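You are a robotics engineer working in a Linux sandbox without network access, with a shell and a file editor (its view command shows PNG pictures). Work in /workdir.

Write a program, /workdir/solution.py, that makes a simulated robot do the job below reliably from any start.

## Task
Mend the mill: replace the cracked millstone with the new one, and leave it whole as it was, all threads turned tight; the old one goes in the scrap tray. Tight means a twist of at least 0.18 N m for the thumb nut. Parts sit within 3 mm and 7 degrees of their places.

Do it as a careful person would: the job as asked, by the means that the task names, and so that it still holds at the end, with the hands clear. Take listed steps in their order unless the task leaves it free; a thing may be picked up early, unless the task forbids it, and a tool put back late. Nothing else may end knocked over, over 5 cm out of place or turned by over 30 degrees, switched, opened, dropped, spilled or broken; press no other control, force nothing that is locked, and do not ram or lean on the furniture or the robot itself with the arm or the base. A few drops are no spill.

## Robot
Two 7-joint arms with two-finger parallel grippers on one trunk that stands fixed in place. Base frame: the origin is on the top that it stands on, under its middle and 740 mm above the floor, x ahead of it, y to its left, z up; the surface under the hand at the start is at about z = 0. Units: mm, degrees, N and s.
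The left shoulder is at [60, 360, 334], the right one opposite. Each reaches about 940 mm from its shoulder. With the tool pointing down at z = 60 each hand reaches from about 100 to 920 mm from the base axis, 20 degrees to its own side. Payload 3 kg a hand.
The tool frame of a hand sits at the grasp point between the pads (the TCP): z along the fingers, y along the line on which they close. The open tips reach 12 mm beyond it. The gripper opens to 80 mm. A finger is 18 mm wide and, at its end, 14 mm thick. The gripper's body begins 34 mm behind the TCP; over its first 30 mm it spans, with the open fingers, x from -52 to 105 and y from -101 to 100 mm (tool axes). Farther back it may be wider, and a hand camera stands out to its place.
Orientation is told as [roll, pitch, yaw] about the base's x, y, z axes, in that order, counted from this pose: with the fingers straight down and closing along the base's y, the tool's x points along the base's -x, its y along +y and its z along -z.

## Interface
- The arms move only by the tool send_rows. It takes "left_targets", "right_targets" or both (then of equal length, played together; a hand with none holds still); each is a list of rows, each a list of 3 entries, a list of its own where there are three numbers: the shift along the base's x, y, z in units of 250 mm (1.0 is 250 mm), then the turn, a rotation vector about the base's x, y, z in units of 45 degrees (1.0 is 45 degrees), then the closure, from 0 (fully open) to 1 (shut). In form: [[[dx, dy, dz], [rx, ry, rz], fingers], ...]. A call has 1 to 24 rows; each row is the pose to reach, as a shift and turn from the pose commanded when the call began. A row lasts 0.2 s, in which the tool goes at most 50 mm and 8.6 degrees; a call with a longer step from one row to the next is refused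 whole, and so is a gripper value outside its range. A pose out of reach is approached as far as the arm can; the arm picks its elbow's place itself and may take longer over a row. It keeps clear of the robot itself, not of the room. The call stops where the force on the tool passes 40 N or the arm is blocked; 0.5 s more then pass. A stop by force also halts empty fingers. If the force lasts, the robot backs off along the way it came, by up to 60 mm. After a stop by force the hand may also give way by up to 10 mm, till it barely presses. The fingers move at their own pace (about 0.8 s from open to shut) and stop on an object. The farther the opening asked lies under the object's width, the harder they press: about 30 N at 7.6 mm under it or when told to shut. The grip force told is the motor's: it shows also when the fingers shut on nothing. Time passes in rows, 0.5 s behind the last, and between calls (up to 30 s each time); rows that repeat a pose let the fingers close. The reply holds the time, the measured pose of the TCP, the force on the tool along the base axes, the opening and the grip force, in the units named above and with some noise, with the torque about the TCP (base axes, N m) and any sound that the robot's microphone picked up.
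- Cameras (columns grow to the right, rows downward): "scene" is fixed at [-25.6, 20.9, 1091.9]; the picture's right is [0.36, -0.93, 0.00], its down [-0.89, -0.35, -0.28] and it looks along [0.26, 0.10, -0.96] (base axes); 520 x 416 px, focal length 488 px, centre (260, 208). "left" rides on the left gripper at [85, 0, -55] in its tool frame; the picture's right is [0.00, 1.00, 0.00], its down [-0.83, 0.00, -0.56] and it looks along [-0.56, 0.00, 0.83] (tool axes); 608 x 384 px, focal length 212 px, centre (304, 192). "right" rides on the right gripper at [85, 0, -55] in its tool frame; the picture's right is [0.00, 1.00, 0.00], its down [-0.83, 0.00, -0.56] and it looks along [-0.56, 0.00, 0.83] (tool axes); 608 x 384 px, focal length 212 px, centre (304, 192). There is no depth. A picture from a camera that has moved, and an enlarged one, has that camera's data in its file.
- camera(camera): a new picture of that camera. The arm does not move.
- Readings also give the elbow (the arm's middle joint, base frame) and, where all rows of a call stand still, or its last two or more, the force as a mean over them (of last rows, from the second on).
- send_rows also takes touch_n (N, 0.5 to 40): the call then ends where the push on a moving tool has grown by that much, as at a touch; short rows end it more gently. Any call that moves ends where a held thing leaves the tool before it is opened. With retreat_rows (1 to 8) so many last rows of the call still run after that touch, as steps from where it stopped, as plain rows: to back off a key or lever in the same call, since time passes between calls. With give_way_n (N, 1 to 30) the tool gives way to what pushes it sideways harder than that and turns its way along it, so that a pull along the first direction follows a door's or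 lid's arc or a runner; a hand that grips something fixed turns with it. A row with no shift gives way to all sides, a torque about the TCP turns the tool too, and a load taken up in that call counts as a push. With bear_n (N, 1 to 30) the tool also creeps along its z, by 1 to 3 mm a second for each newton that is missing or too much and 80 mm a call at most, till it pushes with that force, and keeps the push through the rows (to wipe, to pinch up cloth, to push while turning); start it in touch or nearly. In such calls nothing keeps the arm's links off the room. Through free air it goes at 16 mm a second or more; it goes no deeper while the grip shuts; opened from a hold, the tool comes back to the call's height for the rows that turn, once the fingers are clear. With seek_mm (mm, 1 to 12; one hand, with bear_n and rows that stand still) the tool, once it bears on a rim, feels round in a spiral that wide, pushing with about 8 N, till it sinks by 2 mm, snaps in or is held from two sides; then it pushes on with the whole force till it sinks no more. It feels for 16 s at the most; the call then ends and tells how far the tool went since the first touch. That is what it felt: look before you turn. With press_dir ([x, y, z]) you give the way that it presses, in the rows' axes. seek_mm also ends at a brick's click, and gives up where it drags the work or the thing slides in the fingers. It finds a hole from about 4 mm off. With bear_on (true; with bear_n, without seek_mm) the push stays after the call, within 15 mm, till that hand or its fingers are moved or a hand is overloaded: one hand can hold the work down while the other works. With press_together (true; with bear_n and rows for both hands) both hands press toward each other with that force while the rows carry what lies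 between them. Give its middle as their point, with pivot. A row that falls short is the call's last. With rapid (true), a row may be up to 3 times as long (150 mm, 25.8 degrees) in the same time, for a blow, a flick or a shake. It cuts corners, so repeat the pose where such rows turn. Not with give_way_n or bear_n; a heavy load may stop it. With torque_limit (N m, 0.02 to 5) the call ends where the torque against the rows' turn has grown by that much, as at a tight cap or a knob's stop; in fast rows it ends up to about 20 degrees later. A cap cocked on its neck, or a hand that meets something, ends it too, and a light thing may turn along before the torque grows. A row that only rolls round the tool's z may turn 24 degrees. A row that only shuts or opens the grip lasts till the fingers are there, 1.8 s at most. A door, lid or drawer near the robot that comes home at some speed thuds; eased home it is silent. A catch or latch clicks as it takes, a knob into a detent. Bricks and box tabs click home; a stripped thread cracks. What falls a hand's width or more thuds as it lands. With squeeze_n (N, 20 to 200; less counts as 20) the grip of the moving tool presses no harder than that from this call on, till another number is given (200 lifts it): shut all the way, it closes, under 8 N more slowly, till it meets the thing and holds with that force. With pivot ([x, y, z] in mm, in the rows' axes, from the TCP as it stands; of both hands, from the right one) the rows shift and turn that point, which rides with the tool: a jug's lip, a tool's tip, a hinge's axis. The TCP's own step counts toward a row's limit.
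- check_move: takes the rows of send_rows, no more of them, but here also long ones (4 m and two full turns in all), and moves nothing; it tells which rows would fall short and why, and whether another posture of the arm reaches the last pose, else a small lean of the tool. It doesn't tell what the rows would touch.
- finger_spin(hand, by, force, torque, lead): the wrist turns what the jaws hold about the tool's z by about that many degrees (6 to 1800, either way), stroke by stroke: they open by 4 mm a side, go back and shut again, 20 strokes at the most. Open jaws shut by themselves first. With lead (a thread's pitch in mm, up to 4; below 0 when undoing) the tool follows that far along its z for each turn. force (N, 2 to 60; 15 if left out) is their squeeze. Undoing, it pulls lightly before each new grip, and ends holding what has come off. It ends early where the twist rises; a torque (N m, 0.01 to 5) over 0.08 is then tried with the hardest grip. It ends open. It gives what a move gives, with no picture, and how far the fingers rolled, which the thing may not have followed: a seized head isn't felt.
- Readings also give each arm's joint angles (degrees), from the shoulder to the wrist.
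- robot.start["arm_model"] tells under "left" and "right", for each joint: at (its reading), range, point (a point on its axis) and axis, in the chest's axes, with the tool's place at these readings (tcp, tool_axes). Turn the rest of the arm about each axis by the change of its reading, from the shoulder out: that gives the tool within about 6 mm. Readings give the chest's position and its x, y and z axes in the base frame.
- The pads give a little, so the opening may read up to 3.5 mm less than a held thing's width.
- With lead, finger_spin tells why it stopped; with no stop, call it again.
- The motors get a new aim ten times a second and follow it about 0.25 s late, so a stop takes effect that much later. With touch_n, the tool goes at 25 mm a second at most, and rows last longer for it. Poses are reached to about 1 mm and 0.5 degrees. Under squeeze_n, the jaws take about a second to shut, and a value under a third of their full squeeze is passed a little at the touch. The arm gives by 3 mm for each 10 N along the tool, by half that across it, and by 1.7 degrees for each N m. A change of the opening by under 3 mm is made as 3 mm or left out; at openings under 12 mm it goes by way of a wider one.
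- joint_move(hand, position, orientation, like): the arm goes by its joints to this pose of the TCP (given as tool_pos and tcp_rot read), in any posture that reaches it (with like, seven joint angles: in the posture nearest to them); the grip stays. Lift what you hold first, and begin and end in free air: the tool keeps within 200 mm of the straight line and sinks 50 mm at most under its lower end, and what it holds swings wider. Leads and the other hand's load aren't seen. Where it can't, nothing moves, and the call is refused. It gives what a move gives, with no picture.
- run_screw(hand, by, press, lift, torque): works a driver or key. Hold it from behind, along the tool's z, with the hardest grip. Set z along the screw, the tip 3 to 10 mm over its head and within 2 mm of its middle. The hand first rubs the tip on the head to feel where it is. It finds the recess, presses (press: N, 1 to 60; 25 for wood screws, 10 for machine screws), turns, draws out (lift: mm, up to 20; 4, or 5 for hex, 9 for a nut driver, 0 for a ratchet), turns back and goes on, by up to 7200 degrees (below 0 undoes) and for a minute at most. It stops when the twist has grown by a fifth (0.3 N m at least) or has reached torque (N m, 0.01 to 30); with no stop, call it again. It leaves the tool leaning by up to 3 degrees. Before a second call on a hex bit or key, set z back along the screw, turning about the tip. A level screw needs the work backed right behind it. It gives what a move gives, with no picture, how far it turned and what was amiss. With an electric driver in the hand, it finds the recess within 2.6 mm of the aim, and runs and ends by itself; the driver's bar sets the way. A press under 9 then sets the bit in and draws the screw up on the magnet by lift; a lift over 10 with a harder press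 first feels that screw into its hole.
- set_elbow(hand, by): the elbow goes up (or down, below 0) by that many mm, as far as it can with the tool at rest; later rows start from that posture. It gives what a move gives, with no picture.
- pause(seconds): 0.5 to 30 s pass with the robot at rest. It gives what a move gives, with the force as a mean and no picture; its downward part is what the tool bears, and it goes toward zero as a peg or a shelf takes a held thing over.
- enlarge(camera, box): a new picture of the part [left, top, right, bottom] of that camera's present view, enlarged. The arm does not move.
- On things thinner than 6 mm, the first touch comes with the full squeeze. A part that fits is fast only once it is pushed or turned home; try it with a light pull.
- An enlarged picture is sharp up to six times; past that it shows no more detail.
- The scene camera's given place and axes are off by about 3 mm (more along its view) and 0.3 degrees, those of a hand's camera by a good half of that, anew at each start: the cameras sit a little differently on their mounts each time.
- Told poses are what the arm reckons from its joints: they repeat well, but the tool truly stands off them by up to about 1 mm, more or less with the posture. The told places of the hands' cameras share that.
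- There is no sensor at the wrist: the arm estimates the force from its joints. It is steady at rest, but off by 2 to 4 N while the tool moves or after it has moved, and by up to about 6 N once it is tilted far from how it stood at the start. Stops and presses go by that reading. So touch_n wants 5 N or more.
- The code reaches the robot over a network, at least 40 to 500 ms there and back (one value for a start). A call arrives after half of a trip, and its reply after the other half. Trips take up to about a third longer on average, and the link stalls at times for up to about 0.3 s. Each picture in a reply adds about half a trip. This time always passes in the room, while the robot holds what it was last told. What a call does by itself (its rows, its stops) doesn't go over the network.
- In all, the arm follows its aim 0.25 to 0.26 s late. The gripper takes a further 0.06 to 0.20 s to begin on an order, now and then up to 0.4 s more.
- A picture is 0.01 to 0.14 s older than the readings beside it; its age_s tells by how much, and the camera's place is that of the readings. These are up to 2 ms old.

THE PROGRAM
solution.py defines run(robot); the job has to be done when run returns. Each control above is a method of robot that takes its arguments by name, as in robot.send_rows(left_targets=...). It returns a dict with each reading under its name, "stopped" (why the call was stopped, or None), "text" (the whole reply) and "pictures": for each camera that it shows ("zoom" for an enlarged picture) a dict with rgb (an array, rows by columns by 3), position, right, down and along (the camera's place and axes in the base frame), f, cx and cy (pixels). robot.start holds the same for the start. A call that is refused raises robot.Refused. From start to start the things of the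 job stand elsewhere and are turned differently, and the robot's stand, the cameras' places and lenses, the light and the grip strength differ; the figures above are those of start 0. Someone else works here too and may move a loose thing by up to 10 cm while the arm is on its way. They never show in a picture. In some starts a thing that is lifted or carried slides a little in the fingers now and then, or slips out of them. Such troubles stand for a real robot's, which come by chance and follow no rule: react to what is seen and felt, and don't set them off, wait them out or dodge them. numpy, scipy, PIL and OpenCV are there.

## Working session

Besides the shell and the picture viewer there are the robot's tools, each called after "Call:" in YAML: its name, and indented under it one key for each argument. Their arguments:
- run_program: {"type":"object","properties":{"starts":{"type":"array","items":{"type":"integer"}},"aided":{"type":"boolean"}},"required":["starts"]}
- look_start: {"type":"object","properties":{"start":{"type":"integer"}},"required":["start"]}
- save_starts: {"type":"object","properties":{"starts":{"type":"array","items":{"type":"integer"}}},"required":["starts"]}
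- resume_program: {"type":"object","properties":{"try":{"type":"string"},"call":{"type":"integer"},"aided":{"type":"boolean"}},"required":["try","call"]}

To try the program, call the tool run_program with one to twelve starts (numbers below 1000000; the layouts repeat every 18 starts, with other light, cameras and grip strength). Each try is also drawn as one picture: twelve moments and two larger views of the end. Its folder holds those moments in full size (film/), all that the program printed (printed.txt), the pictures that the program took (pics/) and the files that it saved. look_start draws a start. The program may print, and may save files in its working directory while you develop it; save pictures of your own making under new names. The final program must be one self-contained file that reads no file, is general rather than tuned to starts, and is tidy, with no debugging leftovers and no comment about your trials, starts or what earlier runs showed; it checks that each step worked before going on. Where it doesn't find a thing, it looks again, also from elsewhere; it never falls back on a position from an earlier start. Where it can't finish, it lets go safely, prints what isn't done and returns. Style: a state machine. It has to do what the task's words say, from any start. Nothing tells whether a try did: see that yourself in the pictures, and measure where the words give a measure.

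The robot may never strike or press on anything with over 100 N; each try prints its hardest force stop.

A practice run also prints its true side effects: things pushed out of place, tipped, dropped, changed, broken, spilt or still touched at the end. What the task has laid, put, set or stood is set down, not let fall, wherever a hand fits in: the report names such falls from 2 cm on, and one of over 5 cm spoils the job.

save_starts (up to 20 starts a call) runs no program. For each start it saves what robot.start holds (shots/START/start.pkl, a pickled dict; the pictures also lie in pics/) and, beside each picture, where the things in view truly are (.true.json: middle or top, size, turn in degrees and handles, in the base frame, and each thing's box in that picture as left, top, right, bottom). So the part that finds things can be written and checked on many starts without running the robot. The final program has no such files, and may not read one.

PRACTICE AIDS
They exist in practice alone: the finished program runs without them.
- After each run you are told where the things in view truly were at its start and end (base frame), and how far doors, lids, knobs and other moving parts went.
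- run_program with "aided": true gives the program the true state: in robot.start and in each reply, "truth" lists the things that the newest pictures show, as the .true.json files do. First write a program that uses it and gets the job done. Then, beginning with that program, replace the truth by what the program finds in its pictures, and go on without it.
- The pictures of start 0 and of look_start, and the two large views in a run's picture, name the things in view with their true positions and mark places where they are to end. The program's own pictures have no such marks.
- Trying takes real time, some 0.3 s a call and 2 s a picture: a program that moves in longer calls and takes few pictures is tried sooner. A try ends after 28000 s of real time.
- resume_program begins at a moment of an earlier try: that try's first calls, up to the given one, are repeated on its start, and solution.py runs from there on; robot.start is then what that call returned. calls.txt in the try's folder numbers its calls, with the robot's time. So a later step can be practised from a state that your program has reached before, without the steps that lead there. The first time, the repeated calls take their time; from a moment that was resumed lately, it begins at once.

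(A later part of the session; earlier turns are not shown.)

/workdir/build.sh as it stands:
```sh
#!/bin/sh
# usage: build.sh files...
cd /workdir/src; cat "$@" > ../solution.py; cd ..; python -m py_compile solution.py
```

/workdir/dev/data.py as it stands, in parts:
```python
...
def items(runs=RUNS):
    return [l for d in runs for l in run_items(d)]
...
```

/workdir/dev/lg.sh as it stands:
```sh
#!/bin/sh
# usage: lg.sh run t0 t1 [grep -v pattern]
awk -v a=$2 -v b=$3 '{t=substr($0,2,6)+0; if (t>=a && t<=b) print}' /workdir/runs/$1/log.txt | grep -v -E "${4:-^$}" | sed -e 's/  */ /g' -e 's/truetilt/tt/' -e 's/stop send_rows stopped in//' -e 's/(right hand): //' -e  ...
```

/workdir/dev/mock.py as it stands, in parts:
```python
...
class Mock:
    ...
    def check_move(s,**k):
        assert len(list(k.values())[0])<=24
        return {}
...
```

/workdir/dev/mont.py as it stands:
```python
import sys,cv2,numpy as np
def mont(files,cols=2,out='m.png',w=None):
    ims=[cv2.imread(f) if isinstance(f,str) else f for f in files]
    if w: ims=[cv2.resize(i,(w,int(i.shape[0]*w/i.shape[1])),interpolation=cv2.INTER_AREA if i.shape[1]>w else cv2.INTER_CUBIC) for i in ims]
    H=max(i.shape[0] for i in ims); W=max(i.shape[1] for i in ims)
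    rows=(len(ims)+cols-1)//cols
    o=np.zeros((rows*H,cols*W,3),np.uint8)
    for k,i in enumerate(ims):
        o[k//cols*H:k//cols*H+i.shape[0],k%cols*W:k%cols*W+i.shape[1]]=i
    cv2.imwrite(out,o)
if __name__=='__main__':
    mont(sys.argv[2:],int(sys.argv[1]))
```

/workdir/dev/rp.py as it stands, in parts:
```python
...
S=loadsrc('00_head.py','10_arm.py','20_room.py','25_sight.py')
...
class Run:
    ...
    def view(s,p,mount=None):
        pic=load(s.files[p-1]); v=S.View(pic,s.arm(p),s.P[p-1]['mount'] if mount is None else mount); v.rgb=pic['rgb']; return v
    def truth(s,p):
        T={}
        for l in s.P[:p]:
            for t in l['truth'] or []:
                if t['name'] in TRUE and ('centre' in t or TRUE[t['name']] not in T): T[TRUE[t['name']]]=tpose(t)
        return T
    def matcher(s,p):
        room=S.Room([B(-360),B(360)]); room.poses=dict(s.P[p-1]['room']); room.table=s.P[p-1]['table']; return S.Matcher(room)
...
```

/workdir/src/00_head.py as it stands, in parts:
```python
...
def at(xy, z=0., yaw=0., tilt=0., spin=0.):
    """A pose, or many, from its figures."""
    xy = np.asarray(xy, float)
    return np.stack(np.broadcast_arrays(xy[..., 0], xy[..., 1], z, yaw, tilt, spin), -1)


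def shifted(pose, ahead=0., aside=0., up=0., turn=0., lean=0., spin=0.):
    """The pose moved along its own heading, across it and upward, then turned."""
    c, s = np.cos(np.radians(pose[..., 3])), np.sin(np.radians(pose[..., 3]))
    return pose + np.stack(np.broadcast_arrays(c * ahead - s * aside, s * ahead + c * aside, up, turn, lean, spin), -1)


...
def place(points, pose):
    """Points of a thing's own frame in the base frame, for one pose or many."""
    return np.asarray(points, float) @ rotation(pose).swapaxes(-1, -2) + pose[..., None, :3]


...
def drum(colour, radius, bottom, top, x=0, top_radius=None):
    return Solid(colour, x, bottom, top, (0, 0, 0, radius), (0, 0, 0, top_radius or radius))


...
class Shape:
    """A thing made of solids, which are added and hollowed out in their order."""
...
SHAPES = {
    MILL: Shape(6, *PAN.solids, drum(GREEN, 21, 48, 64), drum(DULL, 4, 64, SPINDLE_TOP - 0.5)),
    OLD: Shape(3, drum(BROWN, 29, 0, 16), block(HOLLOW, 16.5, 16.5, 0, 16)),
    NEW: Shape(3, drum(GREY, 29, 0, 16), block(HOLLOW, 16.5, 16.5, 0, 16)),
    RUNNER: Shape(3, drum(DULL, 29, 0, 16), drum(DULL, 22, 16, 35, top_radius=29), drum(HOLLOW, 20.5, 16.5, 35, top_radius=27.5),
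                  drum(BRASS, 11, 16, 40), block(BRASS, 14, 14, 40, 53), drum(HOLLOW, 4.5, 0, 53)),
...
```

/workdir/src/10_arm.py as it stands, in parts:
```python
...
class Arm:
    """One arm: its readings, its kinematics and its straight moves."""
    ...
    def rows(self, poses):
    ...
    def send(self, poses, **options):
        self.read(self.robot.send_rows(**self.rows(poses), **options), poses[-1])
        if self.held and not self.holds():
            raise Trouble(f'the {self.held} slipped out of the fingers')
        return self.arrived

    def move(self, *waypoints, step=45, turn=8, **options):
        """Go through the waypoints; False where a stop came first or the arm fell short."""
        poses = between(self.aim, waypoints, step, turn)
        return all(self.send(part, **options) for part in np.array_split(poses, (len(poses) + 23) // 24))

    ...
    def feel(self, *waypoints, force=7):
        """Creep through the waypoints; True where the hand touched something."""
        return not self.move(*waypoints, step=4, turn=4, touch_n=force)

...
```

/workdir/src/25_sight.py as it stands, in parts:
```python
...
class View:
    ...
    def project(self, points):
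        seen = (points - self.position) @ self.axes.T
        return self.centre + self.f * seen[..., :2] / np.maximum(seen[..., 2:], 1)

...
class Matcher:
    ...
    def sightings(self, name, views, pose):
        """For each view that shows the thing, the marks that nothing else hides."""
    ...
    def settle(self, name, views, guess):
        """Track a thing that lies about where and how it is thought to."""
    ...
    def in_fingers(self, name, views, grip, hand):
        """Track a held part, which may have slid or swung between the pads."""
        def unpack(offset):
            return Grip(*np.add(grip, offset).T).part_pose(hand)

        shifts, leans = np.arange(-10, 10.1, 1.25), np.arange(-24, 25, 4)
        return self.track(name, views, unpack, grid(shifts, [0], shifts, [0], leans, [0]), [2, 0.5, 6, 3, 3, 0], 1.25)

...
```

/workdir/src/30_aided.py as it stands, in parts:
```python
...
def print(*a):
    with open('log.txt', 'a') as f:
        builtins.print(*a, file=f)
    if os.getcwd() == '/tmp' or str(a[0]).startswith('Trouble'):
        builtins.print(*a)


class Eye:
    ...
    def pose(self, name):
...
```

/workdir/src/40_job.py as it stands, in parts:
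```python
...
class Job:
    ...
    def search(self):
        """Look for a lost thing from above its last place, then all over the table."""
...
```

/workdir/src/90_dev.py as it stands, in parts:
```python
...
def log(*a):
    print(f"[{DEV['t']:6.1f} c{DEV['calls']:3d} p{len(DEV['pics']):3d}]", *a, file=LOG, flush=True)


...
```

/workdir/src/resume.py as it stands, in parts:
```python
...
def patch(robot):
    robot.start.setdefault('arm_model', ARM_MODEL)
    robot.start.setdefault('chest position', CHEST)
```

```bash
cd /workdir && dev/lg.sh 021_start44 0 165 | grep -v "travel\|touch" | cut -c1-140 | head -60; echo; dev/lg.sh 021_start47 0 40 | grep -i "new"| cut -c1-140; echo; dev/lg.sh 021_start51 215 228; grep -h "thumb nut" runs/017_start31/printed.txt | tail -3 | cut -c1-200
```

```text
[ 0.0 c 0 p 0] CLEAR_LEFT_ARM None 
[ 8.2 c 5 p 1] SURVEY None 
[ 11.7 c 9 p 3] sweep mill [0.35, 0.12, 0.07, 0.07, 0.05] [260.9 199.9 0 0] ERR [ 0.9 -0.1 0 ] yaw 90.0 tt 0
[ 11.7 c 9 p 3] table 0.51 [255 203.4 0 90]
[ 11.7 c 9 p 3] sweep leaflet [0.63, 0.39, 0.24, 0.24, 0.23] [471.8 583.9 0 265.2] ERR [0.8 0.9 0 ] yaw 0.2 tt 0
[ 11.7 c 9 p 3] sweep scrap tray [0.67, 0.63, 0.31, 0.3, 0.25] [354.8 -87 0 103.3] ERR [ 1.8 1 0 ] yaw 0.3 tt 0
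[ 11.7 c 10 p 4] check scrap tray 0.56 [354.1 -86.7 0 103.7] ERR [1.1 1.3 0 ] yaw 0.7 tt 0
[ 11.7 c 10 p 4] hunt scrap tray 0.56 [354.1 -86.7 0 103.7] ERR [1.1 1.3 0 ] yaw 0.7 tt 0
[ 11.7 c 10 p 4] sweep new [0.39, 0.38, 0.36, 0.21, 0.0] [261.4 197.8 99.9 82.7 8.5 22.8] ERR [103.4 4.8 99.9] yaw -40.5 tt 0
[ 11.7 c 11 p 5] check new 0.44 [260.2 199.7 99.2 80 0.5 21 ] ERR [102.2 6.7 99.2] yaw 45.0 tt 0
[ 11.7 c 11 p 5] hunt new 0.44 [260.2 199.7 99.2 80 0.5 21 ] ERR [102.2 6.7 99.2] yaw 45.0 tt 0
[ 11.7 c 11 p 5] STUDY_MILL None 
[ 34.9 c 20 p 8] sweep crank [0.52, 0.08, 0.08] [260.8 200.3 119.3 -89.7 0.2 0 ] ERR [ 0.8 0.3 -0.7] yaw 0.3 tt 0
[ 34.9 c 20 p 8] calibrate [261 200 0 -90.9] [-0.4 -0.2 1.2 0 -0.1 0 ] ERR [ 1 0 -0.] yaw -0.9 tt 0
[ 34.9 c 20 p 8] APPROACH nut 
[ 38.6 c 23 p 9] check nut 0.51 [260.6 200 133.2 -90] ERR [ 0.6 0 -0.8] yaw -0.0 tt 0
[ 41.7 c 25 p 9] UNSCREW nut fitting
[ 41.7 c 27 p 9] strokes [-24.7 255.3]
[ 114.2 c 60 p 9] comes off True 7.400000000000006
[ 114.2 c 60 p 9] LIFT nut fitting
[ 116.5 c 63 p 10] in_fingers nut 0.46 [ 0 0 21 99.1 0 30 ] -> [-0.8 -0.6 22.2 99.1 -1.6 30 ] ERR [ 0.6 -0.5 -0.9] yaw 0.4 tt 0
[ 116.5 c 63 p 10] SET_ASIDE nut fitting
[ 125.3 c 70 p 11] check nut 0.39 [376.1 73.3 0 289.5] ERR [ 1.1 0.3 0 ] yaw 0.5 tt 0
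[ 125.3 c 71 p 12] sweep nut [0.39, 0.2, 0.19, 0.09, 0.08] [376 73.5 0 0] ERR [ 1 0.5 0 ] yaw -0.0 tt 0
[ 125.3 c 72 p 13] check nut 0.37 [376.1 73.2 0 0] ERR [ 1.1 0.2 0 ] yaw -0.0 tt 0
[ 125.3 c 73 p 14] check nut 0.37 [376.2 73.2 0 0] ERR [ 1.2 0.2 0 ] yaw 0.0 tt 0
[ 125.3 c 74 p 15] check nut 0.34 [376.1 73.3 0 0] ERR [ 1.1 0.3 0 ] yaw -0.0 tt 0
[ 125.3 c 74 p 15] sweep nut [0.46, 0.22, 0.21, 0.21, 0.15] [381 73.8 27.9 5.3 193.8 0 ] ERR [ 6 0.8 27.9] yaw 0.3 tt 0
[ 125.3 c 75 p 16] check nut 0.37 [381.9 74.1 30.2 8.9 194.8 0 ] ERR [ 6.9 1.1 30.2] yaw -0.1 tt 0
[ 125.3 c 76 p 17] check nut 0.24 [387.7 77 10.7 197.1 84.2 0 ] ERR [12.7 4 10.7] yaw 0.1 tt 0
[ 125.3 c 77 p 18] check nut 0.20 [387.7 76.2 11.1 194.3 86.6 0 ] ERR [12.7 3.2 11.1] yaw 0.3 tt 0
[ 125.3 c 77 p 18] sweep nut [0.16, 0.16, 0.12, 0.1, 0.1] [311.9 170.7 52 153.6 21 0 ] ERR [-63.1 97.7 52 ] yaw -0.4 tt 0
[ 125.3 c 78 p 19] check nut 0.13 [312.3 171.1 51.8 159 21 0 ] ERR [-62.7 98.1 51.8] yaw 0.0 tt 0
[ 125.3 c 79 p 20] check nut 0.15 [358.7 167.2 7.5 165.6 41 0 ] ERR [-16.3 94.2 7.5] yaw -0.4 tt 0
[ 125.3 c 79 p 20] hunt nut 0.37 [376.1 73.2 0 0] ERR [ 1.1 0.2 0 ] yaw -0.0 tt 0
[ 125.3 c 79 p 20] APPROACH crank fitting
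[ 135.7 c 82 p 21] check crank 0.52 [260.6 200 121.2 -89.9 2.6 0 ] ERR [0.6 1 3.2] yaw 0.1 tt 3
[ 138.9 c 84 p 21] LIFT crank fitting
[ 141.9 c 87 p 22] in_fingers crank 0.60 [ 0 0 14.5 180 0 30 ] -> [ 0.6 0.2 15 179.6 3.9 30 ] ERR [0.8 2.1 0.9] yaw -0.4 tt 3
[ 141.9 c 87 p 22] SET_ASIDE crank fitting
[ 150.6 c 94 p 23] check crank 0.57 [175.9 53.2 0 279.7] ERR [ 0.6 0.8 0 ] yaw -0.3 tt 0
[ 150.6 c 94 p 23] APPROACH new fitting
[ 155.4 c100 p 24] check new 0.43 [260.9 199.3 98.6 80 0.5 95.7] ERR [102.9 6.3 98.6] yaw 29.7 tt 0
[ 155.4 c101 p 25] check new 0.42 [260.9 199.4 98.5 80 0.5 94.9] ERR [102.9 6.4 98.5] yaw 28.9 tt 0
[ 159.1 c103 p 25] LIFT new fitting
[ 163.1 c106 p 26] in_fingers new 0.29 [ 2.8 0 16.6 84.9 44.6 58 ] -> [ 2.3 -0.1 16.5 83.8 45.3 58 ] ERR [103.1 6 182.5] yaw 27.9 tt 0
[ 163.1 c106 p 26] SET_ASIDE new fitting

[ 14.2 c 10 p 4] sweep new [0.45, 0.43, 0.36, 0.28, 0.25] [219.9 -8.1 99.8 0 0 -4.7] ERR [ 35.9 -111.1 99.8] yaw 13.3 tt 0
[ 14.2 c 11 p 5] check new 0.49 [219.7 -8 102.1 0 0 8.4] ERR [ 35.7 -111 102.1] yaw 26.4 tt 0
[ 14.2 c 11 p 5] hunt new 0.49 [219.7 -8 102.1 0 0 8.4] ERR [ 35.7 -111 102.1] yaw 26.4 tt 0

[ 219.9 c121 p 24]  row 7 touch [209.9 -83.2 30.4] 57.1
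[ 222.3 c124 p 25] check cracked 0.63 [209.4 -82.9 2.2 278.4 0 -0.2] ERR [-0.6 0.1 -1.8] yaw -0.8 tt 0
[ 222.3 c125 p 26] check cracked 0.63 [209.3 -82.8 2 278.4 0 -0.6] ERR [-0.7 0.2 -2 ] yaw -1.3 tt 0
[ 222.3 c125 p 26] APPROACH new fitting
[ 222.3 c125 p 26] TROUBLE there is no clear way to the next step
[ 222.3 c125 p 26] RECOVER new 
[ 226.8 c128 p 26] APPROACH new 
[ 226.8 c128 p 26] TROUBLE there is no clear way to the next step
[ 226.8 c128 p 26] RECOVER new 
Trouble: the jaws shut to 22 mm and not on the thumb nut [ 51.3 111.4  20.1  21.9  29.8] 
Trouble: the jaws shut to 22 mm and not on the thumb nut [ 56.5 114.5  16.5  32.1  29.8] 
Trouble: the jaws shut to 22 mm and not on the thumb nut [ 44.4 105.6  15.1  21.8  29.9] 
```

```bash
cd /workdir && dev/lg.sh 021_start41 285 470 "sweep" | cut -c1-175 | head -90
```

```text
[ 286.0 c171 p 41] check crank 0.52 [ 534.9 -193.5 0 290.1] ERR [ 0.2 -0.2 0 ] yaw 0.1 tt 0
[ 286.0 c171 p 41] LIFT crank fitting
[ 290.0 c174 p 42] in_fingers crank 0.57 [ 0 0 14.5 180 0 30 ] -> [ -2.4 0.2 16.9 -179.9 1.6 30 ] ERR [-1.1 2.5 -1.2] yaw 0.3 tt 0
[ 290.0 c174 p 42] FIT crank fitting
[ 293.9 c176 p 42] travel of 1 cost 1 [360.1 -2.1 136.9 90 1.6 0 ]
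[ 293.9 c177 p 43] in_fingers crank 0.57 [ -2.4 0 16.9 -179.9 1.6 30 ] -> [ -1.2 0.3 16.8 179.9 0.8 30 ] ERR [0 1 -2.6] yaw 0.3 tt 1
[ 302.7 c180 p 43] TROUBLE the right hand did not get through: it fell short
[ 302.7 c180 p 43] RECOVER crank fitting
[ 310.4 c183 p 43] SET_ASIDE crank 
[ 315.4 c185 p 43] travel of 600 cost 40 [221.3 100.4 16.8 -9.8 0.8 0 ]
[ 318.6 c187 p 43]  row 7 touch [222.2 100.3 15.1] 29.0
[ 320.9 c190 p 44] check crank 0.57 [222.8 100.4 0 170.7] ERR [-0.6 1.2 0 ] yaw 0.7 tt 0
[ 320.9 c190 p 44] APPROACH crank 
[ 323.3 c192 p 44] travel of 10 cost 0 [222.8 100.4 14.5 -9.3]
[ 323.3 c193 p 45] check crank 0.56 [223.1 100 0 170.5] ERR [-0.3 0.7 0 ] yaw 0.5 tt 0
[ 327.8 c197 p 46] check crank 0.51 [222.4 100 0 170.3] ERR [-1 0.8 0 ] yaw 0.3 tt 0
[ 327.8 c197 p 46] LIFT crank fitting
[ 331.7 c200 p 47] in_fingers crank 0.59 [ 0 0 14.5 -180 0 30 ] -> [ 0.3 0.3 16.7 180 0.7 30 ] ERR [ 0.6 0.3 -0.8] yaw 0.2 tt 0
[ 331.7 c200 p 47] FIT crank fitting
[ 336.4 c202 p 47] travel of 1 cost 55 [360.1 0.6 136.7 90.1 0.7 0 ]
[ 336.4 c203 p 48] in_fingers crank 0.62 [ 0.3 0 16.7 180 0.7 30 ] -> [ 0.6 0.3 16.4 179.9 0.7 30 ] ERR [-0.9 1.1 -1.1] yaw 0.7 tt 1
[ 340.9 c205 p 48]  row 10 touch[360.8 1.1 148.5] 29.0
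[ 340.9 c206 p 49] in_fingers crank 0.53 [ 0.6 0 16.4 179.9 0.7 30 ] -> [ 1 -0.1 17.3 -179.9 1.2 30 ] ERR [-0.3 1.4 -0.8] yaw 0.1 tt 0
[ 349.0 c207 p 49]  row 2 it sank and bears again, or is held from two sides[359.6 1.3 135.4] 29.0
[ 349.0 c207 p 49] text ["right joints allow a turn about the tool's z of: [150.0, -210.0]", 'the right tool went since the first touch: [-1.1, -0.1, -0.1]', 'stopped in 
[ 352.0 c208 p 49]  row 12 touch[359.5 1.6 135.4] 29.0
[ 355.3 c211 p 50] check crank 0.14 [360.2 -0.2 120.7 286.4 -0.2 0 ] ERR [-0.3 0.5 2.7] yaw -22.6 tt 3
[ 355.3 c213 p 52] check crank 0.56 [359.4 1 120.4 310.3 5.9 -0.1] ERR [-1.1 1.7 2.4] yaw 1.2 tt 3
[ 355.3 c213 p 52] hunt crank 0.56 [359.4 1 120.4 310.3 5.9 -0.1] ERR [-1.1 1.7 2.4] yaw 1.2 tt 3
[ 355.3 c214 p 53] check crank 0.57 [359.4 1 120.4 310.3 5.8 -0.1] ERR [-1 1.7 2.4] yaw 1.2 tt 3
[ 355.3 c214 p 53] APPROACH crank fitting
[ 361.0 c216 p 53] travel of 5 cost 2 [360.1 0.2 134.8 130.2]
[ 361.0 c217 p 54] check crank 0.54 [359.1 1 119.3 309.3 4.4 -0.1] ERR [-1.4 1.7 1.3] yaw 0.2 tt 3
[ 364.8 c219 p 54] LIFT crank fitting
[ 368.7 c222 p 55] in_fingers crank 0.57 [ 0.3 0 14.5 180 4.4 30 ] -> [ 0.8 0.1 13.9 -179.9 4.4 30 ] ERR [-1.6 1.9 1.1] yaw 0.3 tt 3
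[ 368.7 c222 p 55] FIT crank fitting
[ 371.5 c224 p 55] travel of 1 cost 52 [360.1 1 133.9 90 4.4 0 ]
[ 371.5 c225 p 56] in_fingers crank 0.55 [ 0.8 0 13.9 -179.9 4.4 30 ] -> [ 0.5 0.5 13.7 -179.9 4.4 30 ] ERR [-0.4 1.1 -1.9] yaw 0.5 tt 1
[ 375.9 c227 p 56]  row 10 touch[359.9 1.1 145.9] 29.3
[ 375.9 c228 p 57] in_fingers crank 0.51 [ 0.5 0 13.7 -179.9 4.4 30 ] -> [ 0.8 0 14 -179.8 5.3 30 ] ERR [-0.1 1.5 -1.1] yaw 0.1 tt 0
[ 393.6 c229 p 57] text ["right joints allow a turn about the tool's z of: [190.0, -170.0]", 'the right tool went since the first touch: [-1.3, -1.1, -0.3]']
[ 394.7 c230 p 57]  row 2 touch [358.7 -0.1 145.5] 29.3
[ 394.7 c231 p 58] in_fingers crank 0.55 [ 0.8 0 14 -179.8 5.3 30 ] -> [ 1.5 0.1 11.5 179.9 10.8 30 ] ERR [-0.5 3.7 2.9] yaw 0.5 tt 6
[ 401.2 c232 p 58]  row 2 it sank and bears again, or is held from two sides[357.7 -0.3 143.8] 29.3
[ 401.2 c232 p 58] text ["right joints allow a turn about the tool's z of: [190.0, -170.0]", 'the right tool went since the first touch: [-0.2, -0.3, -0.1]', 'stopped in 
[ 404.2 c233 p 58]  row 11 touch[358.7 0.6 142.9] 29.3
[ 404.2 c234 p 59] in_fingers crank 0.51 [ 1.5 0 11.5 179.9 10.8 30 ] -> [ 1.7 0.2 11.6 179.9 10.5 30 ] ERR [1.4 2.2 2.1] yaw -0.2 tt 5
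[ 412.0 c235 p 59]  row 2 it sank and bears again, or is held from two sides[358.3 1.1 143.1] 29.3
[ 412.0 c235 p 59] text ["right joints allow a turn about the tool's z of: [160.0, -200.0]", 'the right tool went since the first touch: [-0.6, 0.6, -0.1]', 'stopped in r
[ 414.8 c236 p 59]  row 10 touch[358.8 0.6 142.4] 29.3
[ 414.8 c237 p 60] in_fingers crank 0.51 [ 1.7 0 11.6 179.9 10.5 30 ] -> [ 2 0.2 10.9 179.2 11.5 30 ] ERR [2.4 1.1 4.4] yaw -0.6 tt 7
[ 424.0 c238 p 60]  row 2 it sank and bears again, or is held from two sides[360.1 1.6 139 ] 29.3
[ 424.0 c238 p 60] text ["right joints allow a turn about the tool's z of: [130.0, -230.0]", 'the right tool went since the first touch: [1.2, 0.9, -3.4]', 'stopped in ro
[ 424.0 c238 p 60] TROUBLE the crank does not go home
[ 424.0 c238 p 60] RECOVER crank fitting
[ 426.9 c239 p 60] SET_ASIDE crank 
[ 431.8 c241 p 60] travel of 600 cost 40 [224.5 99.8 14.5 -9.8 11.5 0 ]
[ 435.1 c243 p 60]  row 7 touch [225.1 100 13.8] 29.3
[ 438.3 c247 p 61] check crank 0.63 [223.6 100.1 0 169.7] ERR [ 0.3 0.6 0 ] yaw 0.7 tt 0
[ 438.3 c247 p 61] STUDY_MILL crank 
[ 441.6 c249 p 61] travel of 9 cost 1 [360.1 0.3 215 -29.8]
[ 446.4 c252 p 62] travel of 9 cost 6 [360.1 0.3 215 80.2 35 0 ]
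[ 450.1 c255 p 63] travel of 9 cost 4 [360.1 0.3 215 150.2]
[ 450.1 c256 p 64] calibrate [359.8 0.2 0 -89.9] [ 2.6 -0.5 -1.1 0.1 0.3 -0.1] ERR [-0.2 0.2 0 ] yaw 0.1 tt 0
[ 450.1 c257 p 65] check runner 0.62 [360 -0.2 80.7 -89.9 0 -22.4] ERR [0 -0.2 0.2] yaw -0.3 tt 0
[ 450.1 c258 p 66] check runner 0.62 [359.9 0 80.6 -89.9 0 -21.7] ERR [-0.1 0 0.1] yaw 0.4 tt 0
[ 450.1 c258 p 66] APPROACH runner 
[ 454.4 c260 p 66] travel of 4 cost 40 [359.9 0 134.6 158.4]
[ 454.4 c261 p 67] check runner 0.63 [ 360.1 0 80.6 -111.6 0 -1.9] ERR [ 0.1 0 0.1] yaw -1.6 tt 0
[ 458.3 c263 p 67] LIFT runner fitting
[ 461.9 c266 p 68] in_fingers runner 0.54 [ 0 0 54 90 0 14.] -> [-1.3 0.1 56 90.2 -0.1 14 ] ERR [-0.8 0.3 -0.7] yaw -0.4 tt 0
[ 461.9 c266 p 68] FIT runner fitting
[ 464.6 c268 p 68] travel of 4 cost 1 [361.2 0.2 136 180.3 -0.1 0 ]
[ 464.6 c269 p 69] in_fingers runner 0.55 [-1.3 0 56 90 -0.1 14 ] -> [-1.5 -0.3 55.9 89.4 -0.1 14 ] ERR [-0.6 0 -0.2] yaw -0.7 tt 0
```

```bash
cd /workdir && cat > src/probe.py <<'EOF'


def show(r, tag):
    print(tag, r['time'], r['stopped'], r['right_tool_pos'], r['right_tcp_rot'], 'F', r['right_contact_force'], 'M', r['right_moment'], 'J', r['right_joint angles'], r['right_elbow'])


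def run(robot):
    patch(robot)
    arm = Arm(robot, 'right')
    arm.opening = 0
    show(robot.start, 'start')
    plain = robot.send_rows
    class R:
        def send_rows(self, **k):
            r = plain(**k)
            show(r, 'send')
            print([l for l in r['text'].split('\n') if not l.startswith(('left_', 'right_', 'chest', 'truth', 'time'))])
            return r
    arm.robot = R()
    if robot.start['time'] < 320:
        goal = np.array([360.1, -0.9, 178.8, 90, 0.8, 0])
        print(robot.check_move(**arm.rows([goal]))['text'])
        arm.move(goal, step=20)
        arm.move(goal, step=20)
        arm.move(shifted(goal, up=30), step=20)
        arm.move(goal, step=20)
    else:
        arm.send([arm.aim] * 2, bear_n=8, seek_mm=4, press_dir=[0, 0, -1])
        arm.feel(np.array([360.1, 1.0, 128.4, 90.1, 1.2, 0]))
EOF
./build.sh 00_head.py 10_arm.py 20_room.py resume.py probe.py; sed -n '174,180p;203,208p' runs/021_start41/calls.txt
```

```text
174 290.2 s enlarge
175 290.8 s check_move
176 293.9 s send_rows
177 294.2 s enlarge
178 300.1 s send_rows
179 301.6 s send_rows
180 302.7 s send_rows
203 336.6 s enlarge
204 338.2 s send_rows
205 340.9 s send_rows
206 341.1 s enlarge
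207 349.0 s send_rows
208 352.0 s send_rows
```

Call:
resume_program:
  try: "021_start41"
  call: 176
  aided: true

```text
start 41: the program ran to its end; ended at 299 s after 5 calls; force stops 0; side effects: mill crank is still touched; picture: runs/022_start41/film.png
truly, at the start (base frame, mm): new millstone middle [291.0, 219.0, 8.0], turned -80.0 degrees; runner stone middle [360.0, 0.0, 107.0], turned -90.0 degrees; mill crank middle [360.0, -39.0, 142.0], turned -90.0 degrees; thumb nut middle [360.0, 0.0, 145.0], turned -90.0 degrees; cracked millstone middle [360.0, 0.0, 72.0], turned -90.0 degrees; scrap tray top [375.0, -234.0, 4.0], turned -72.0 degrees; leaflet middle [570.0, 282.0, 133.0], turned -93.0 degrees; poppy seed mill middle [348.0, 0.0, 75.0], turned -90.0 degrees; scrap tray middle [375.0, -234.0, 15.0], turned -72.0 degrees
truly, at the end (base frame, mm): new millstone middle [360.0, 0.0, 72.0], turned -90.0 degrees; runner stone middle [360.0, 0.0, 107.0], turned -90.0 degrees; mill crank middle [361.0, -40.0, 186.0], turned -90.0 degrees; thumb nut middle [498.0, -100.0, 11.0], turned -45.0 degrees; cracked millstone middle [372.0, -237.0, 12.0], turned -122.0 degrees; scrap tray top [375.0, -234.0, 4.0], turned -72.0 degrees; poppy seed mill middle [348.0, 0.0, 75.0], turned -90.0 degrees; scrap tray middle [375.0, -234.0, 15.0], turned -72.0 degrees; leaflet middle [570.0, 282.0, 133.0], turned -93.0 degrees
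start 293.9 None [359.4, -2.1, 200.3] [0.0, 1.6, 90.4] F [-0.5, -3.3, -1.4] M [0.44, -0.15, -0.03] J [6.3, -2.0, 44.1, 141.7, 0.5, 40.9, -40.4] [101.9, -297.7, 652.0]
every row is in reach
send 296.1 None [361.0, -1.6, 178.7] [0.0, 1.0, 89.9] F [-2.3, -1.5, 0.6] M [0.25, -0.22, -0.02] J [6.1, 1.7, 43.8, 142.6, -3.0, 37.0, -37.6] [123.0, -296.1, 647.9]
["right joints allow a turn about the tool's z of: [150.0, -170.0]"]
send 297.1 None [361.0, -1.6, 178.8] [0.0, 1.0, 90.0] F [-2.2, -1.6, 0.6] M [0.26, -0.21, -0.03] J [6.2, 1.7, 43.8, 142.6, -3.0, 37.0, -37.6] [123.0, -296.1, 647.9]
["right joints allow a turn about the tool's z of: [150.0, -170.0]"]
send 298.2 None [360.9, -1.9, 209.3] [0.0, 1.0, 90.0] F [-1.7, -1.1, -1.0] M [0.24, -0.23, -0.14] J [6.5, -3.5, 43.7, 141.6, 2.8, 41.8, -41.9] [92.9, -299.1, 653.0]
["right joints allow a turn about the tool's z of: [200.0, -160.0]"]
send 299.4 None [361.3, -1.3, 179.1] [0.0, 1.0, 89.9] F [-2.1, -1.3, 0.6] M [0.2, -0.26, 0.06] J [6.3, 1.8, 43.7, 142.4, -3.1, 37.0, -37.6] [123.1, -296.1, 647.7]
["right joints allow a turn about the tool's z of: [150.0, -170.0]"]
```

Call:
resume_program:
  try: "021_start41"
  call: 205
  aided: true

```text
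start 41: the program ran to its end; ended at 350 s after 2 calls; force stops 0; side effects: mill crank is still touched; picture: runs/023_start41/film.png
truly, at the start (base frame, mm): new millstone middle [291.0, 219.0, 8.0], turned -80.0 degrees; runner stone middle [360.0, 0.0, 107.0], turned -90.0 degrees; mill crank middle [360.0, -39.0, 142.0], turned -90.0 degrees; thumb nut middle [360.0, 0.0, 145.0], turned -90.0 degrees; cracked millstone middle [360.0, 0.0, 72.0], turned -90.0 degrees; scrap tray top [375.0, -234.0, 4.0], turned -72.0 degrees; leaflet middle [570.0, 282.0, 133.0], turned -93.0 degrees; poppy seed mill middle [348.0, 0.0, 75.0], turned -90.0 degrees; scrap tray middle [375.0, -234.0, 15.0], turned -72.0 degrees
truly, at the end (base frame, mm): new millstone middle [360.0, 0.0, 72.0], turned -91.0 degrees; runner stone middle [359.0, 0.0, 107.0], turned -90.0 degrees; mill crank middle [359.0, -39.0, 142.0], turned -90.0 degrees; thumb nut middle [498.0, -100.0, 11.0], turned -45.0 degrees; poppy seed mill middle [348.0, 0.0, 75.0], turned -90.0 degrees; scrap tray middle [375.0, -234.0, 15.0], turned -72.0 degrees; leaflet middle [570.0, 282.0, 133.0], turned -93.0 degrees
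start 340.9 stopped in row 10 (right hand): the force on the tool changed by as much as was asked; the commanded pose now lies on the row's line, as far along as the tool got [360.6, 1.1, 148.4] [-0.1, 0.3, 90.0] F [-1.5, -1.3, -2.0] M [0.24, -0.25, -0.09] J [-15.6, 13.3, 63.7, 142.4, -22.2, 33.8, -23.8] [183.9, -317.7, 633.0]
send 348.7 stopped in row 2 (right hand): it sank and bears again, or is held from two sides; the commanded pose is now the measured one [359.2, 1.8, 135.6] [0.1, 0.6, 89.7] F [-0.8, -2.4, 0.6] M [0.35, -0.14, -0.06] J [-11.9, 15.6, 59.6, 142.0, -25.8, 33.1, -20.8] [197.1, -316.0, 626.9]
["right joints allow a turn about the tool's z of: [150.0, -210.0]", 'the right tool went since the first touch: [-1.4, 0.5, -0.1]', 'stopped in row 2 (right hand): it sank and bears again, or is held from two sides; the commanded pose is now the measured one']
send 349.9 stopped in row 2 (right hand): the force on the tool changed by as much as was asked; the commanded pose now lies on the row's line, as far along as the tool got [359.3, 2.0, 135.5] [-0.1, 0.8, 89.7] F [-1.8, -2.6, -0.1] M [0.37, -0.33, -0.08] J [-11.5, 15.5, 59.4, 141.9, -26.0, 33.3, -20.5] [197.0, -315.1, 626.9]
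["right joints allow a turn about the tool's z of: [150.0, -210.0]", "stopped in row 2 (right hand): the force on the tool changed by as much as was asked; the commanded pose now lies on the row's line, as far along as the tool got"]
```

```bash
cd /workdir && cat >> dev/rp.py <<'EOF'
def crop(v,P,size=400,m=12,gamma=.75):
    q=v.project(P); lo=q.min(0)-m; hi=q.max(0)+m; c=(lo+hi)/2; r=(hi-lo).max()/2; s=size/2/r
    M=np.array([[s,0,size/2-s*c[0]],[0,s,size/2-s*c[1]]]); im=cv2.warpAffine(np.ascontiguousarray(v.rgb[:,:,::-1]),M,(size,size),flags=cv2.INTER_CUBIC)
    return (255*(im/255.)**gamma).astype(np.uint8),(lambda P:(v.project(P)-c)*s+size/2)
def dots(im,q,col=(255,255,0),r=1):
    for x,y in q:
        if abs(x)<1e4 and abs(y)<1e4: cv2.circle(im,(int(x*16),int(y*16)),int(16*r),col,-1,cv2.LINE_AA,4)
def over(v,m,name,pose,size=400,text='',margin=25):
    im,pr=crop(v,S.place(S.SHAPES[name].hull,pose),size,margin)
    for _,marks in m.sightings(name,[v],pose): dots(im,pr(S.place(marks.points,pose)))
    cv2.putText(im,text,(4,14),0,.5,(255,255,255),1); return im
EOF
cat > /tmp/a.py <<'EOF'
import sys; sys.path.insert(0,'/workdir/dev')
from rp import *
ims=[]
for d,p in (('021_start44',9),('021_start44',10),('021_start44',11),('021_start48',47),('021_start48',52),('020_start1',67),('020_start1',68),('020_start1',69),('020_start1',71)):
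    R=Run(d); v=R.view(p); m=R.matcher(p); T=R.truth(p)[S.NUT]; print(d,p,T,[t for t in R.P[p-1]['truth'] if t['name']=='thumb nut'][0] if p==47 else '')
    if T[4]>20: T=S.at(T,0)
    T[4]=0
    ims.append(over(v,m,S.NUT,T,text=f'{d} {p}'))
mont(ims,3,'/workdir/m.png')
EOF
python /tmp/a.py
```

```text
021_start44 9 [260. 200. 134. -90.   0.   0.] 
021_start44 10 [261. 200. 191.  -8.   0.   0.] 
021_start44 11 [375.  73.   0. -72.   0.   0.] 
021_start48 47 [471. -49.   4. -50.  64.   0.] {'name': 'thumb nut', 'centre': [471.0, -49.0, 15.0], 'size': [30.0, 30.0, 22.0], 'yaw': -50.0, 'tilt': 64, 'foot_top_z': [-8.0, 37.0]}
021_start48 52 [471. -49.   4. -50.  64.   0.] 
020_start1 67 [374.  23.   0. -75.   0.   0.] 
020_start1 68 [374.  23.   0. -75.   0.   0.] 
020_start1 69 [374.  24.  66. -75.   0.   0.] 
020_start1 71 [260. 150. 134. -98.   0.   0.] 
```

View /workdir/m.png

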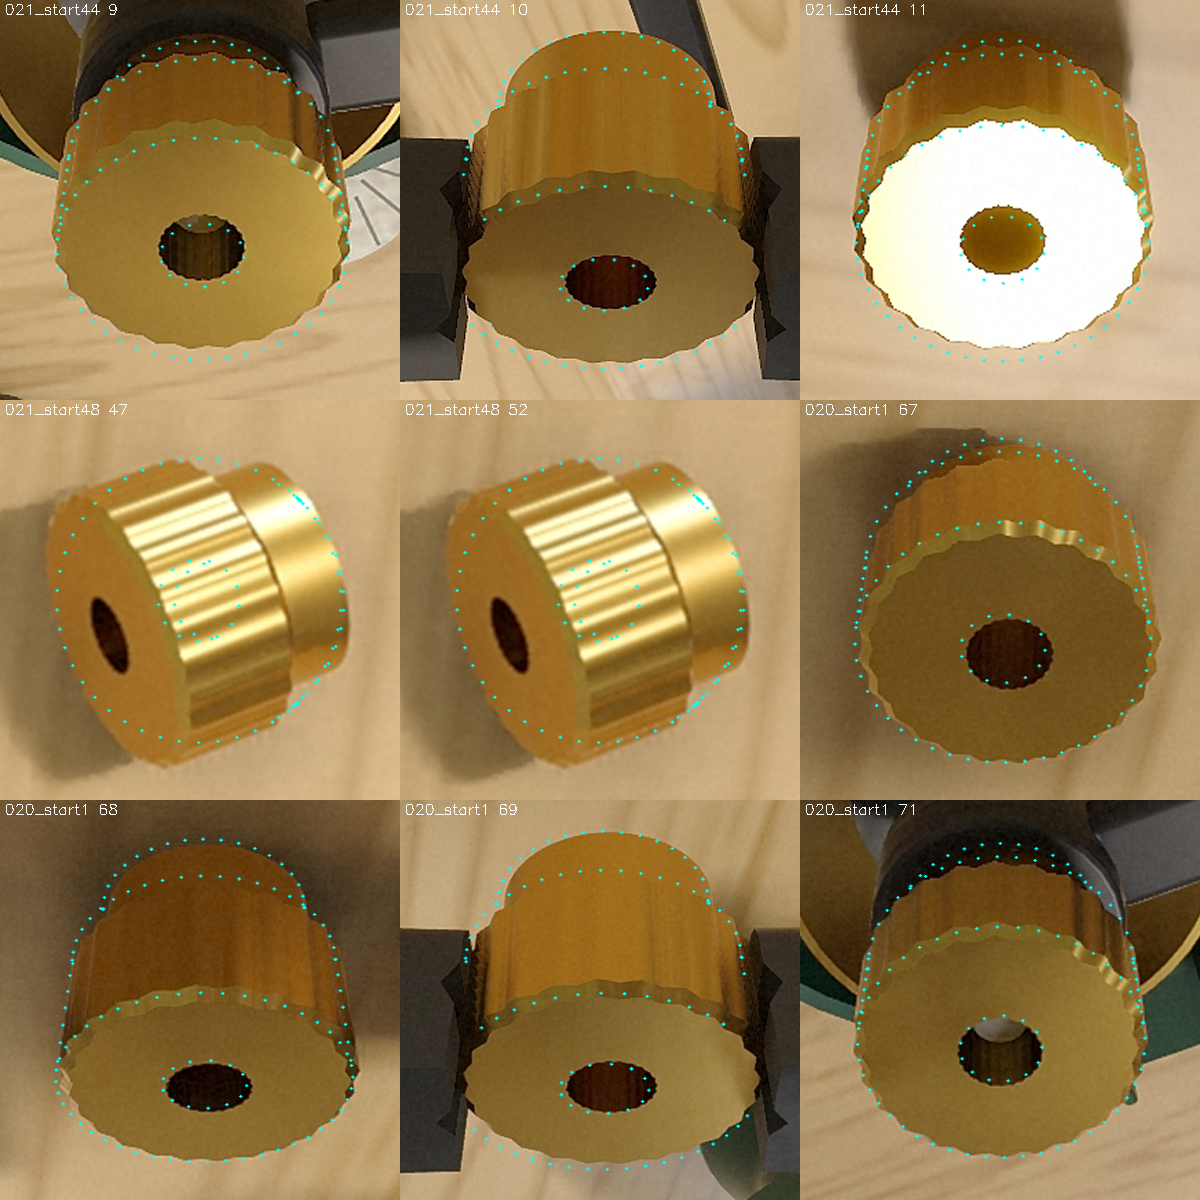

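```bash
cd /workdir && cat > /tmp/a.py <<'EOF'
import sys; sys.path.insert(0,'/workdir/dev')
from rp import *
import re
data=[]
for d in sorted(glob.glob('/workdir/runs/02[01]_*')):
    R=Run(d)
    for l in open(d+'/log.txt'):
        m=re.search(r'p *(\d+)\] +(check|in_fingers) thumb nut (\S+) .*ERR \[([^\]]*)\].*truetilt (\d+)',l)
        if m and int(m[5])<3 and np.abs(np.array(m[4].split(),float)).max()<4 and float(m[3])>.3:
            p=int(m[1]); T=R.truth(p)[S.NUT]; T[4]=0
            if p>10 and len([x for x in data if x[0]==d and np.allclose(x[4],T) and np.allclose(x[5].pose,R.arm(p).pose)]): continue
            data.append((d,m[2],R.view(p),R.matcher(p),T,R.arm(p)))
print(len(data))
B=S.BRASS
def test(tag,*sol):
    S.SHAPES[S.NUT]=S.Shape(2,*sol); out={}
    for d,kind,v,m,T,a in data:
        f=m.settle(S.NUT,[v],T) if kind=='check' else m.in_fingers(S.NUT,[v],a.grip,a.pose)
        e=f.pose-T; c,s=np.cos(np.radians(a.pose[3])),np.sin(np.radians(a.pose[3]))
        out.setdefault(kind+('_on' if T[2]>100 and kind=='check' else ''),[]).append([f.score*100,c*e[0]+s*e[1],e[2],f.pose[4]])
    print(tag,*[f'{k}: {np.mean(x,0)} min {np.min(x,0)[0]:.0f}' for k,x in out.items()],flush=True)
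H=lambda r=4.2: S.drum(S.HOLLOW,r,0,22)
test('old',S.drum(B,12,0,8),S.drum(B,14.7,8,22),H())
test('11',S.drum(B,11,0,8),S.drum(B,14.7,8,22),H())
test('11,14.4',S.drum(B,11,0,8),S.drum(B,14.4,8,22),H())
test('cone',S.drum(B,11,0,8),S.drum(B,14.8,8,22,top_radius=14),H())
test('cone2',S.drum(B,11,0,8),S.drum(B,14.8,8,22,top_radius=14.3),H(4.1))
test('chamf',S.drum(B,11,0,8),S.drum(B,14.7,8,21),S.drum(B,14.7,21,22,top_radius=13.8),H())
EOF
python /tmp/a.py
```

```text
94
old check_on: [49.9  0.3 -1.   0. ] min 26 in_fingers: [50.4  1.2 -1.2  1.2] min 37 check: [53.9 -0.4 -0.   0. ] min 35
11 check_on: [52.4 -0.5 -0.4  0. ] min 30 in_fingers: [44.3 -0.9 -0.1  2.2] min 31 check: [56.1 -0.9  0.   0. ] min 38
11,14.4 check_on: [51.3 -0.9  0.4  0. ] min 29 in_fingers: [47.6 -1.2  0.2  1.6] min 35 check: [51.9 -0.7  0.   0. ] min 36
cone check_on: [49.4 -0.3  0.3 -0. ] min 25 in_fingers: [44.4 -0.9  0.3  0.8] min 32 check: [51.5 -0.1  0.  -0. ] min 42
cone2 check_on: [49.5 -0.6  0.2  0. ] min 28 in_fingers: [43.5 -0.8  0.1  1.2] min 32 check: [50.7 -0.4  0.  -0. ] min 39
chamf check_on: [55.2 -1.   1.  -0. ] min 33 in_fingers: [44.3 -1.4  0.7  0.6] min 31 check: [56.3 -0.1  0.   0. ] min 41
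```

```bash
cd /workdir && sed -i '/^test(/d' /tmp/a.py && cat >> /tmp/a.py <<'EOF'
test('cone 11.5',S.drum(B,11.5,0,8),S.drum(B,14.8,8,22,top_radius=14.1),H())
test('chamf 11.5',S.drum(B,11.5,0,8),S.drum(B,14.7,8,21),S.drum(B,14.7,21,22,top_radius=13.8),H())
test('chamf 11.5 h9',S.drum(B,11.5,0,9),S.drum(B,14.7,9,21),S.drum(B,14.7,21,22,top_radius=13.8),H())
test('chamf 11.5 h7',S.drum(B,11.5,0,7),S.drum(B,14.7,7,21),S.drum(B,14.7,21,22,top_radius=13.8),H())
test('chamf 12',S.drum(B,12,0,8),S.drum(B,14.7,8,21),S.drum(B,14.7,21,22,top_radius=13.8),H())
EOF
python /tmp/a.py
```

```text
94
cone 11.5 check_on: [49.6 -0.3  0.2 -0. ] min 24 in_fingers: [48.5 -0.3 -0.1  0.8] min 34 check: [53.1 -0.1  0.  -0. ] min 42
chamf 11.5 check_on: [54.6 -1.   1.1 -0. ] min 28 in_fingers: [46.6 -0.5  0.3  0. ] min 35 check: [57.6 -0.2  0.   0. ] min 42
chamf 11.5 h9 check_on: [55.1 -1.3  1.4 -0. ] min 29 in_fingers: [49.1 -0.6  0.3 -0. ] min 37 check: [57.5 -0.2  0.   0. ] min 41
chamf 11.5 h7 check_on: [53.1 -0.9  0.9 -0. ] min 28 in_fingers: [44.  -0.6  0.3  0.1] min 29 check: [57.5 -0.2  0.   0. ] min 43
chamf 12 check_on: [54.5 -0.8  0.8  0. ] min 29 in_fingers: [47.9  0.8 -0.3 -0.7] min 35 check: [57.2 -0.1  0.   0. ] min 41
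```

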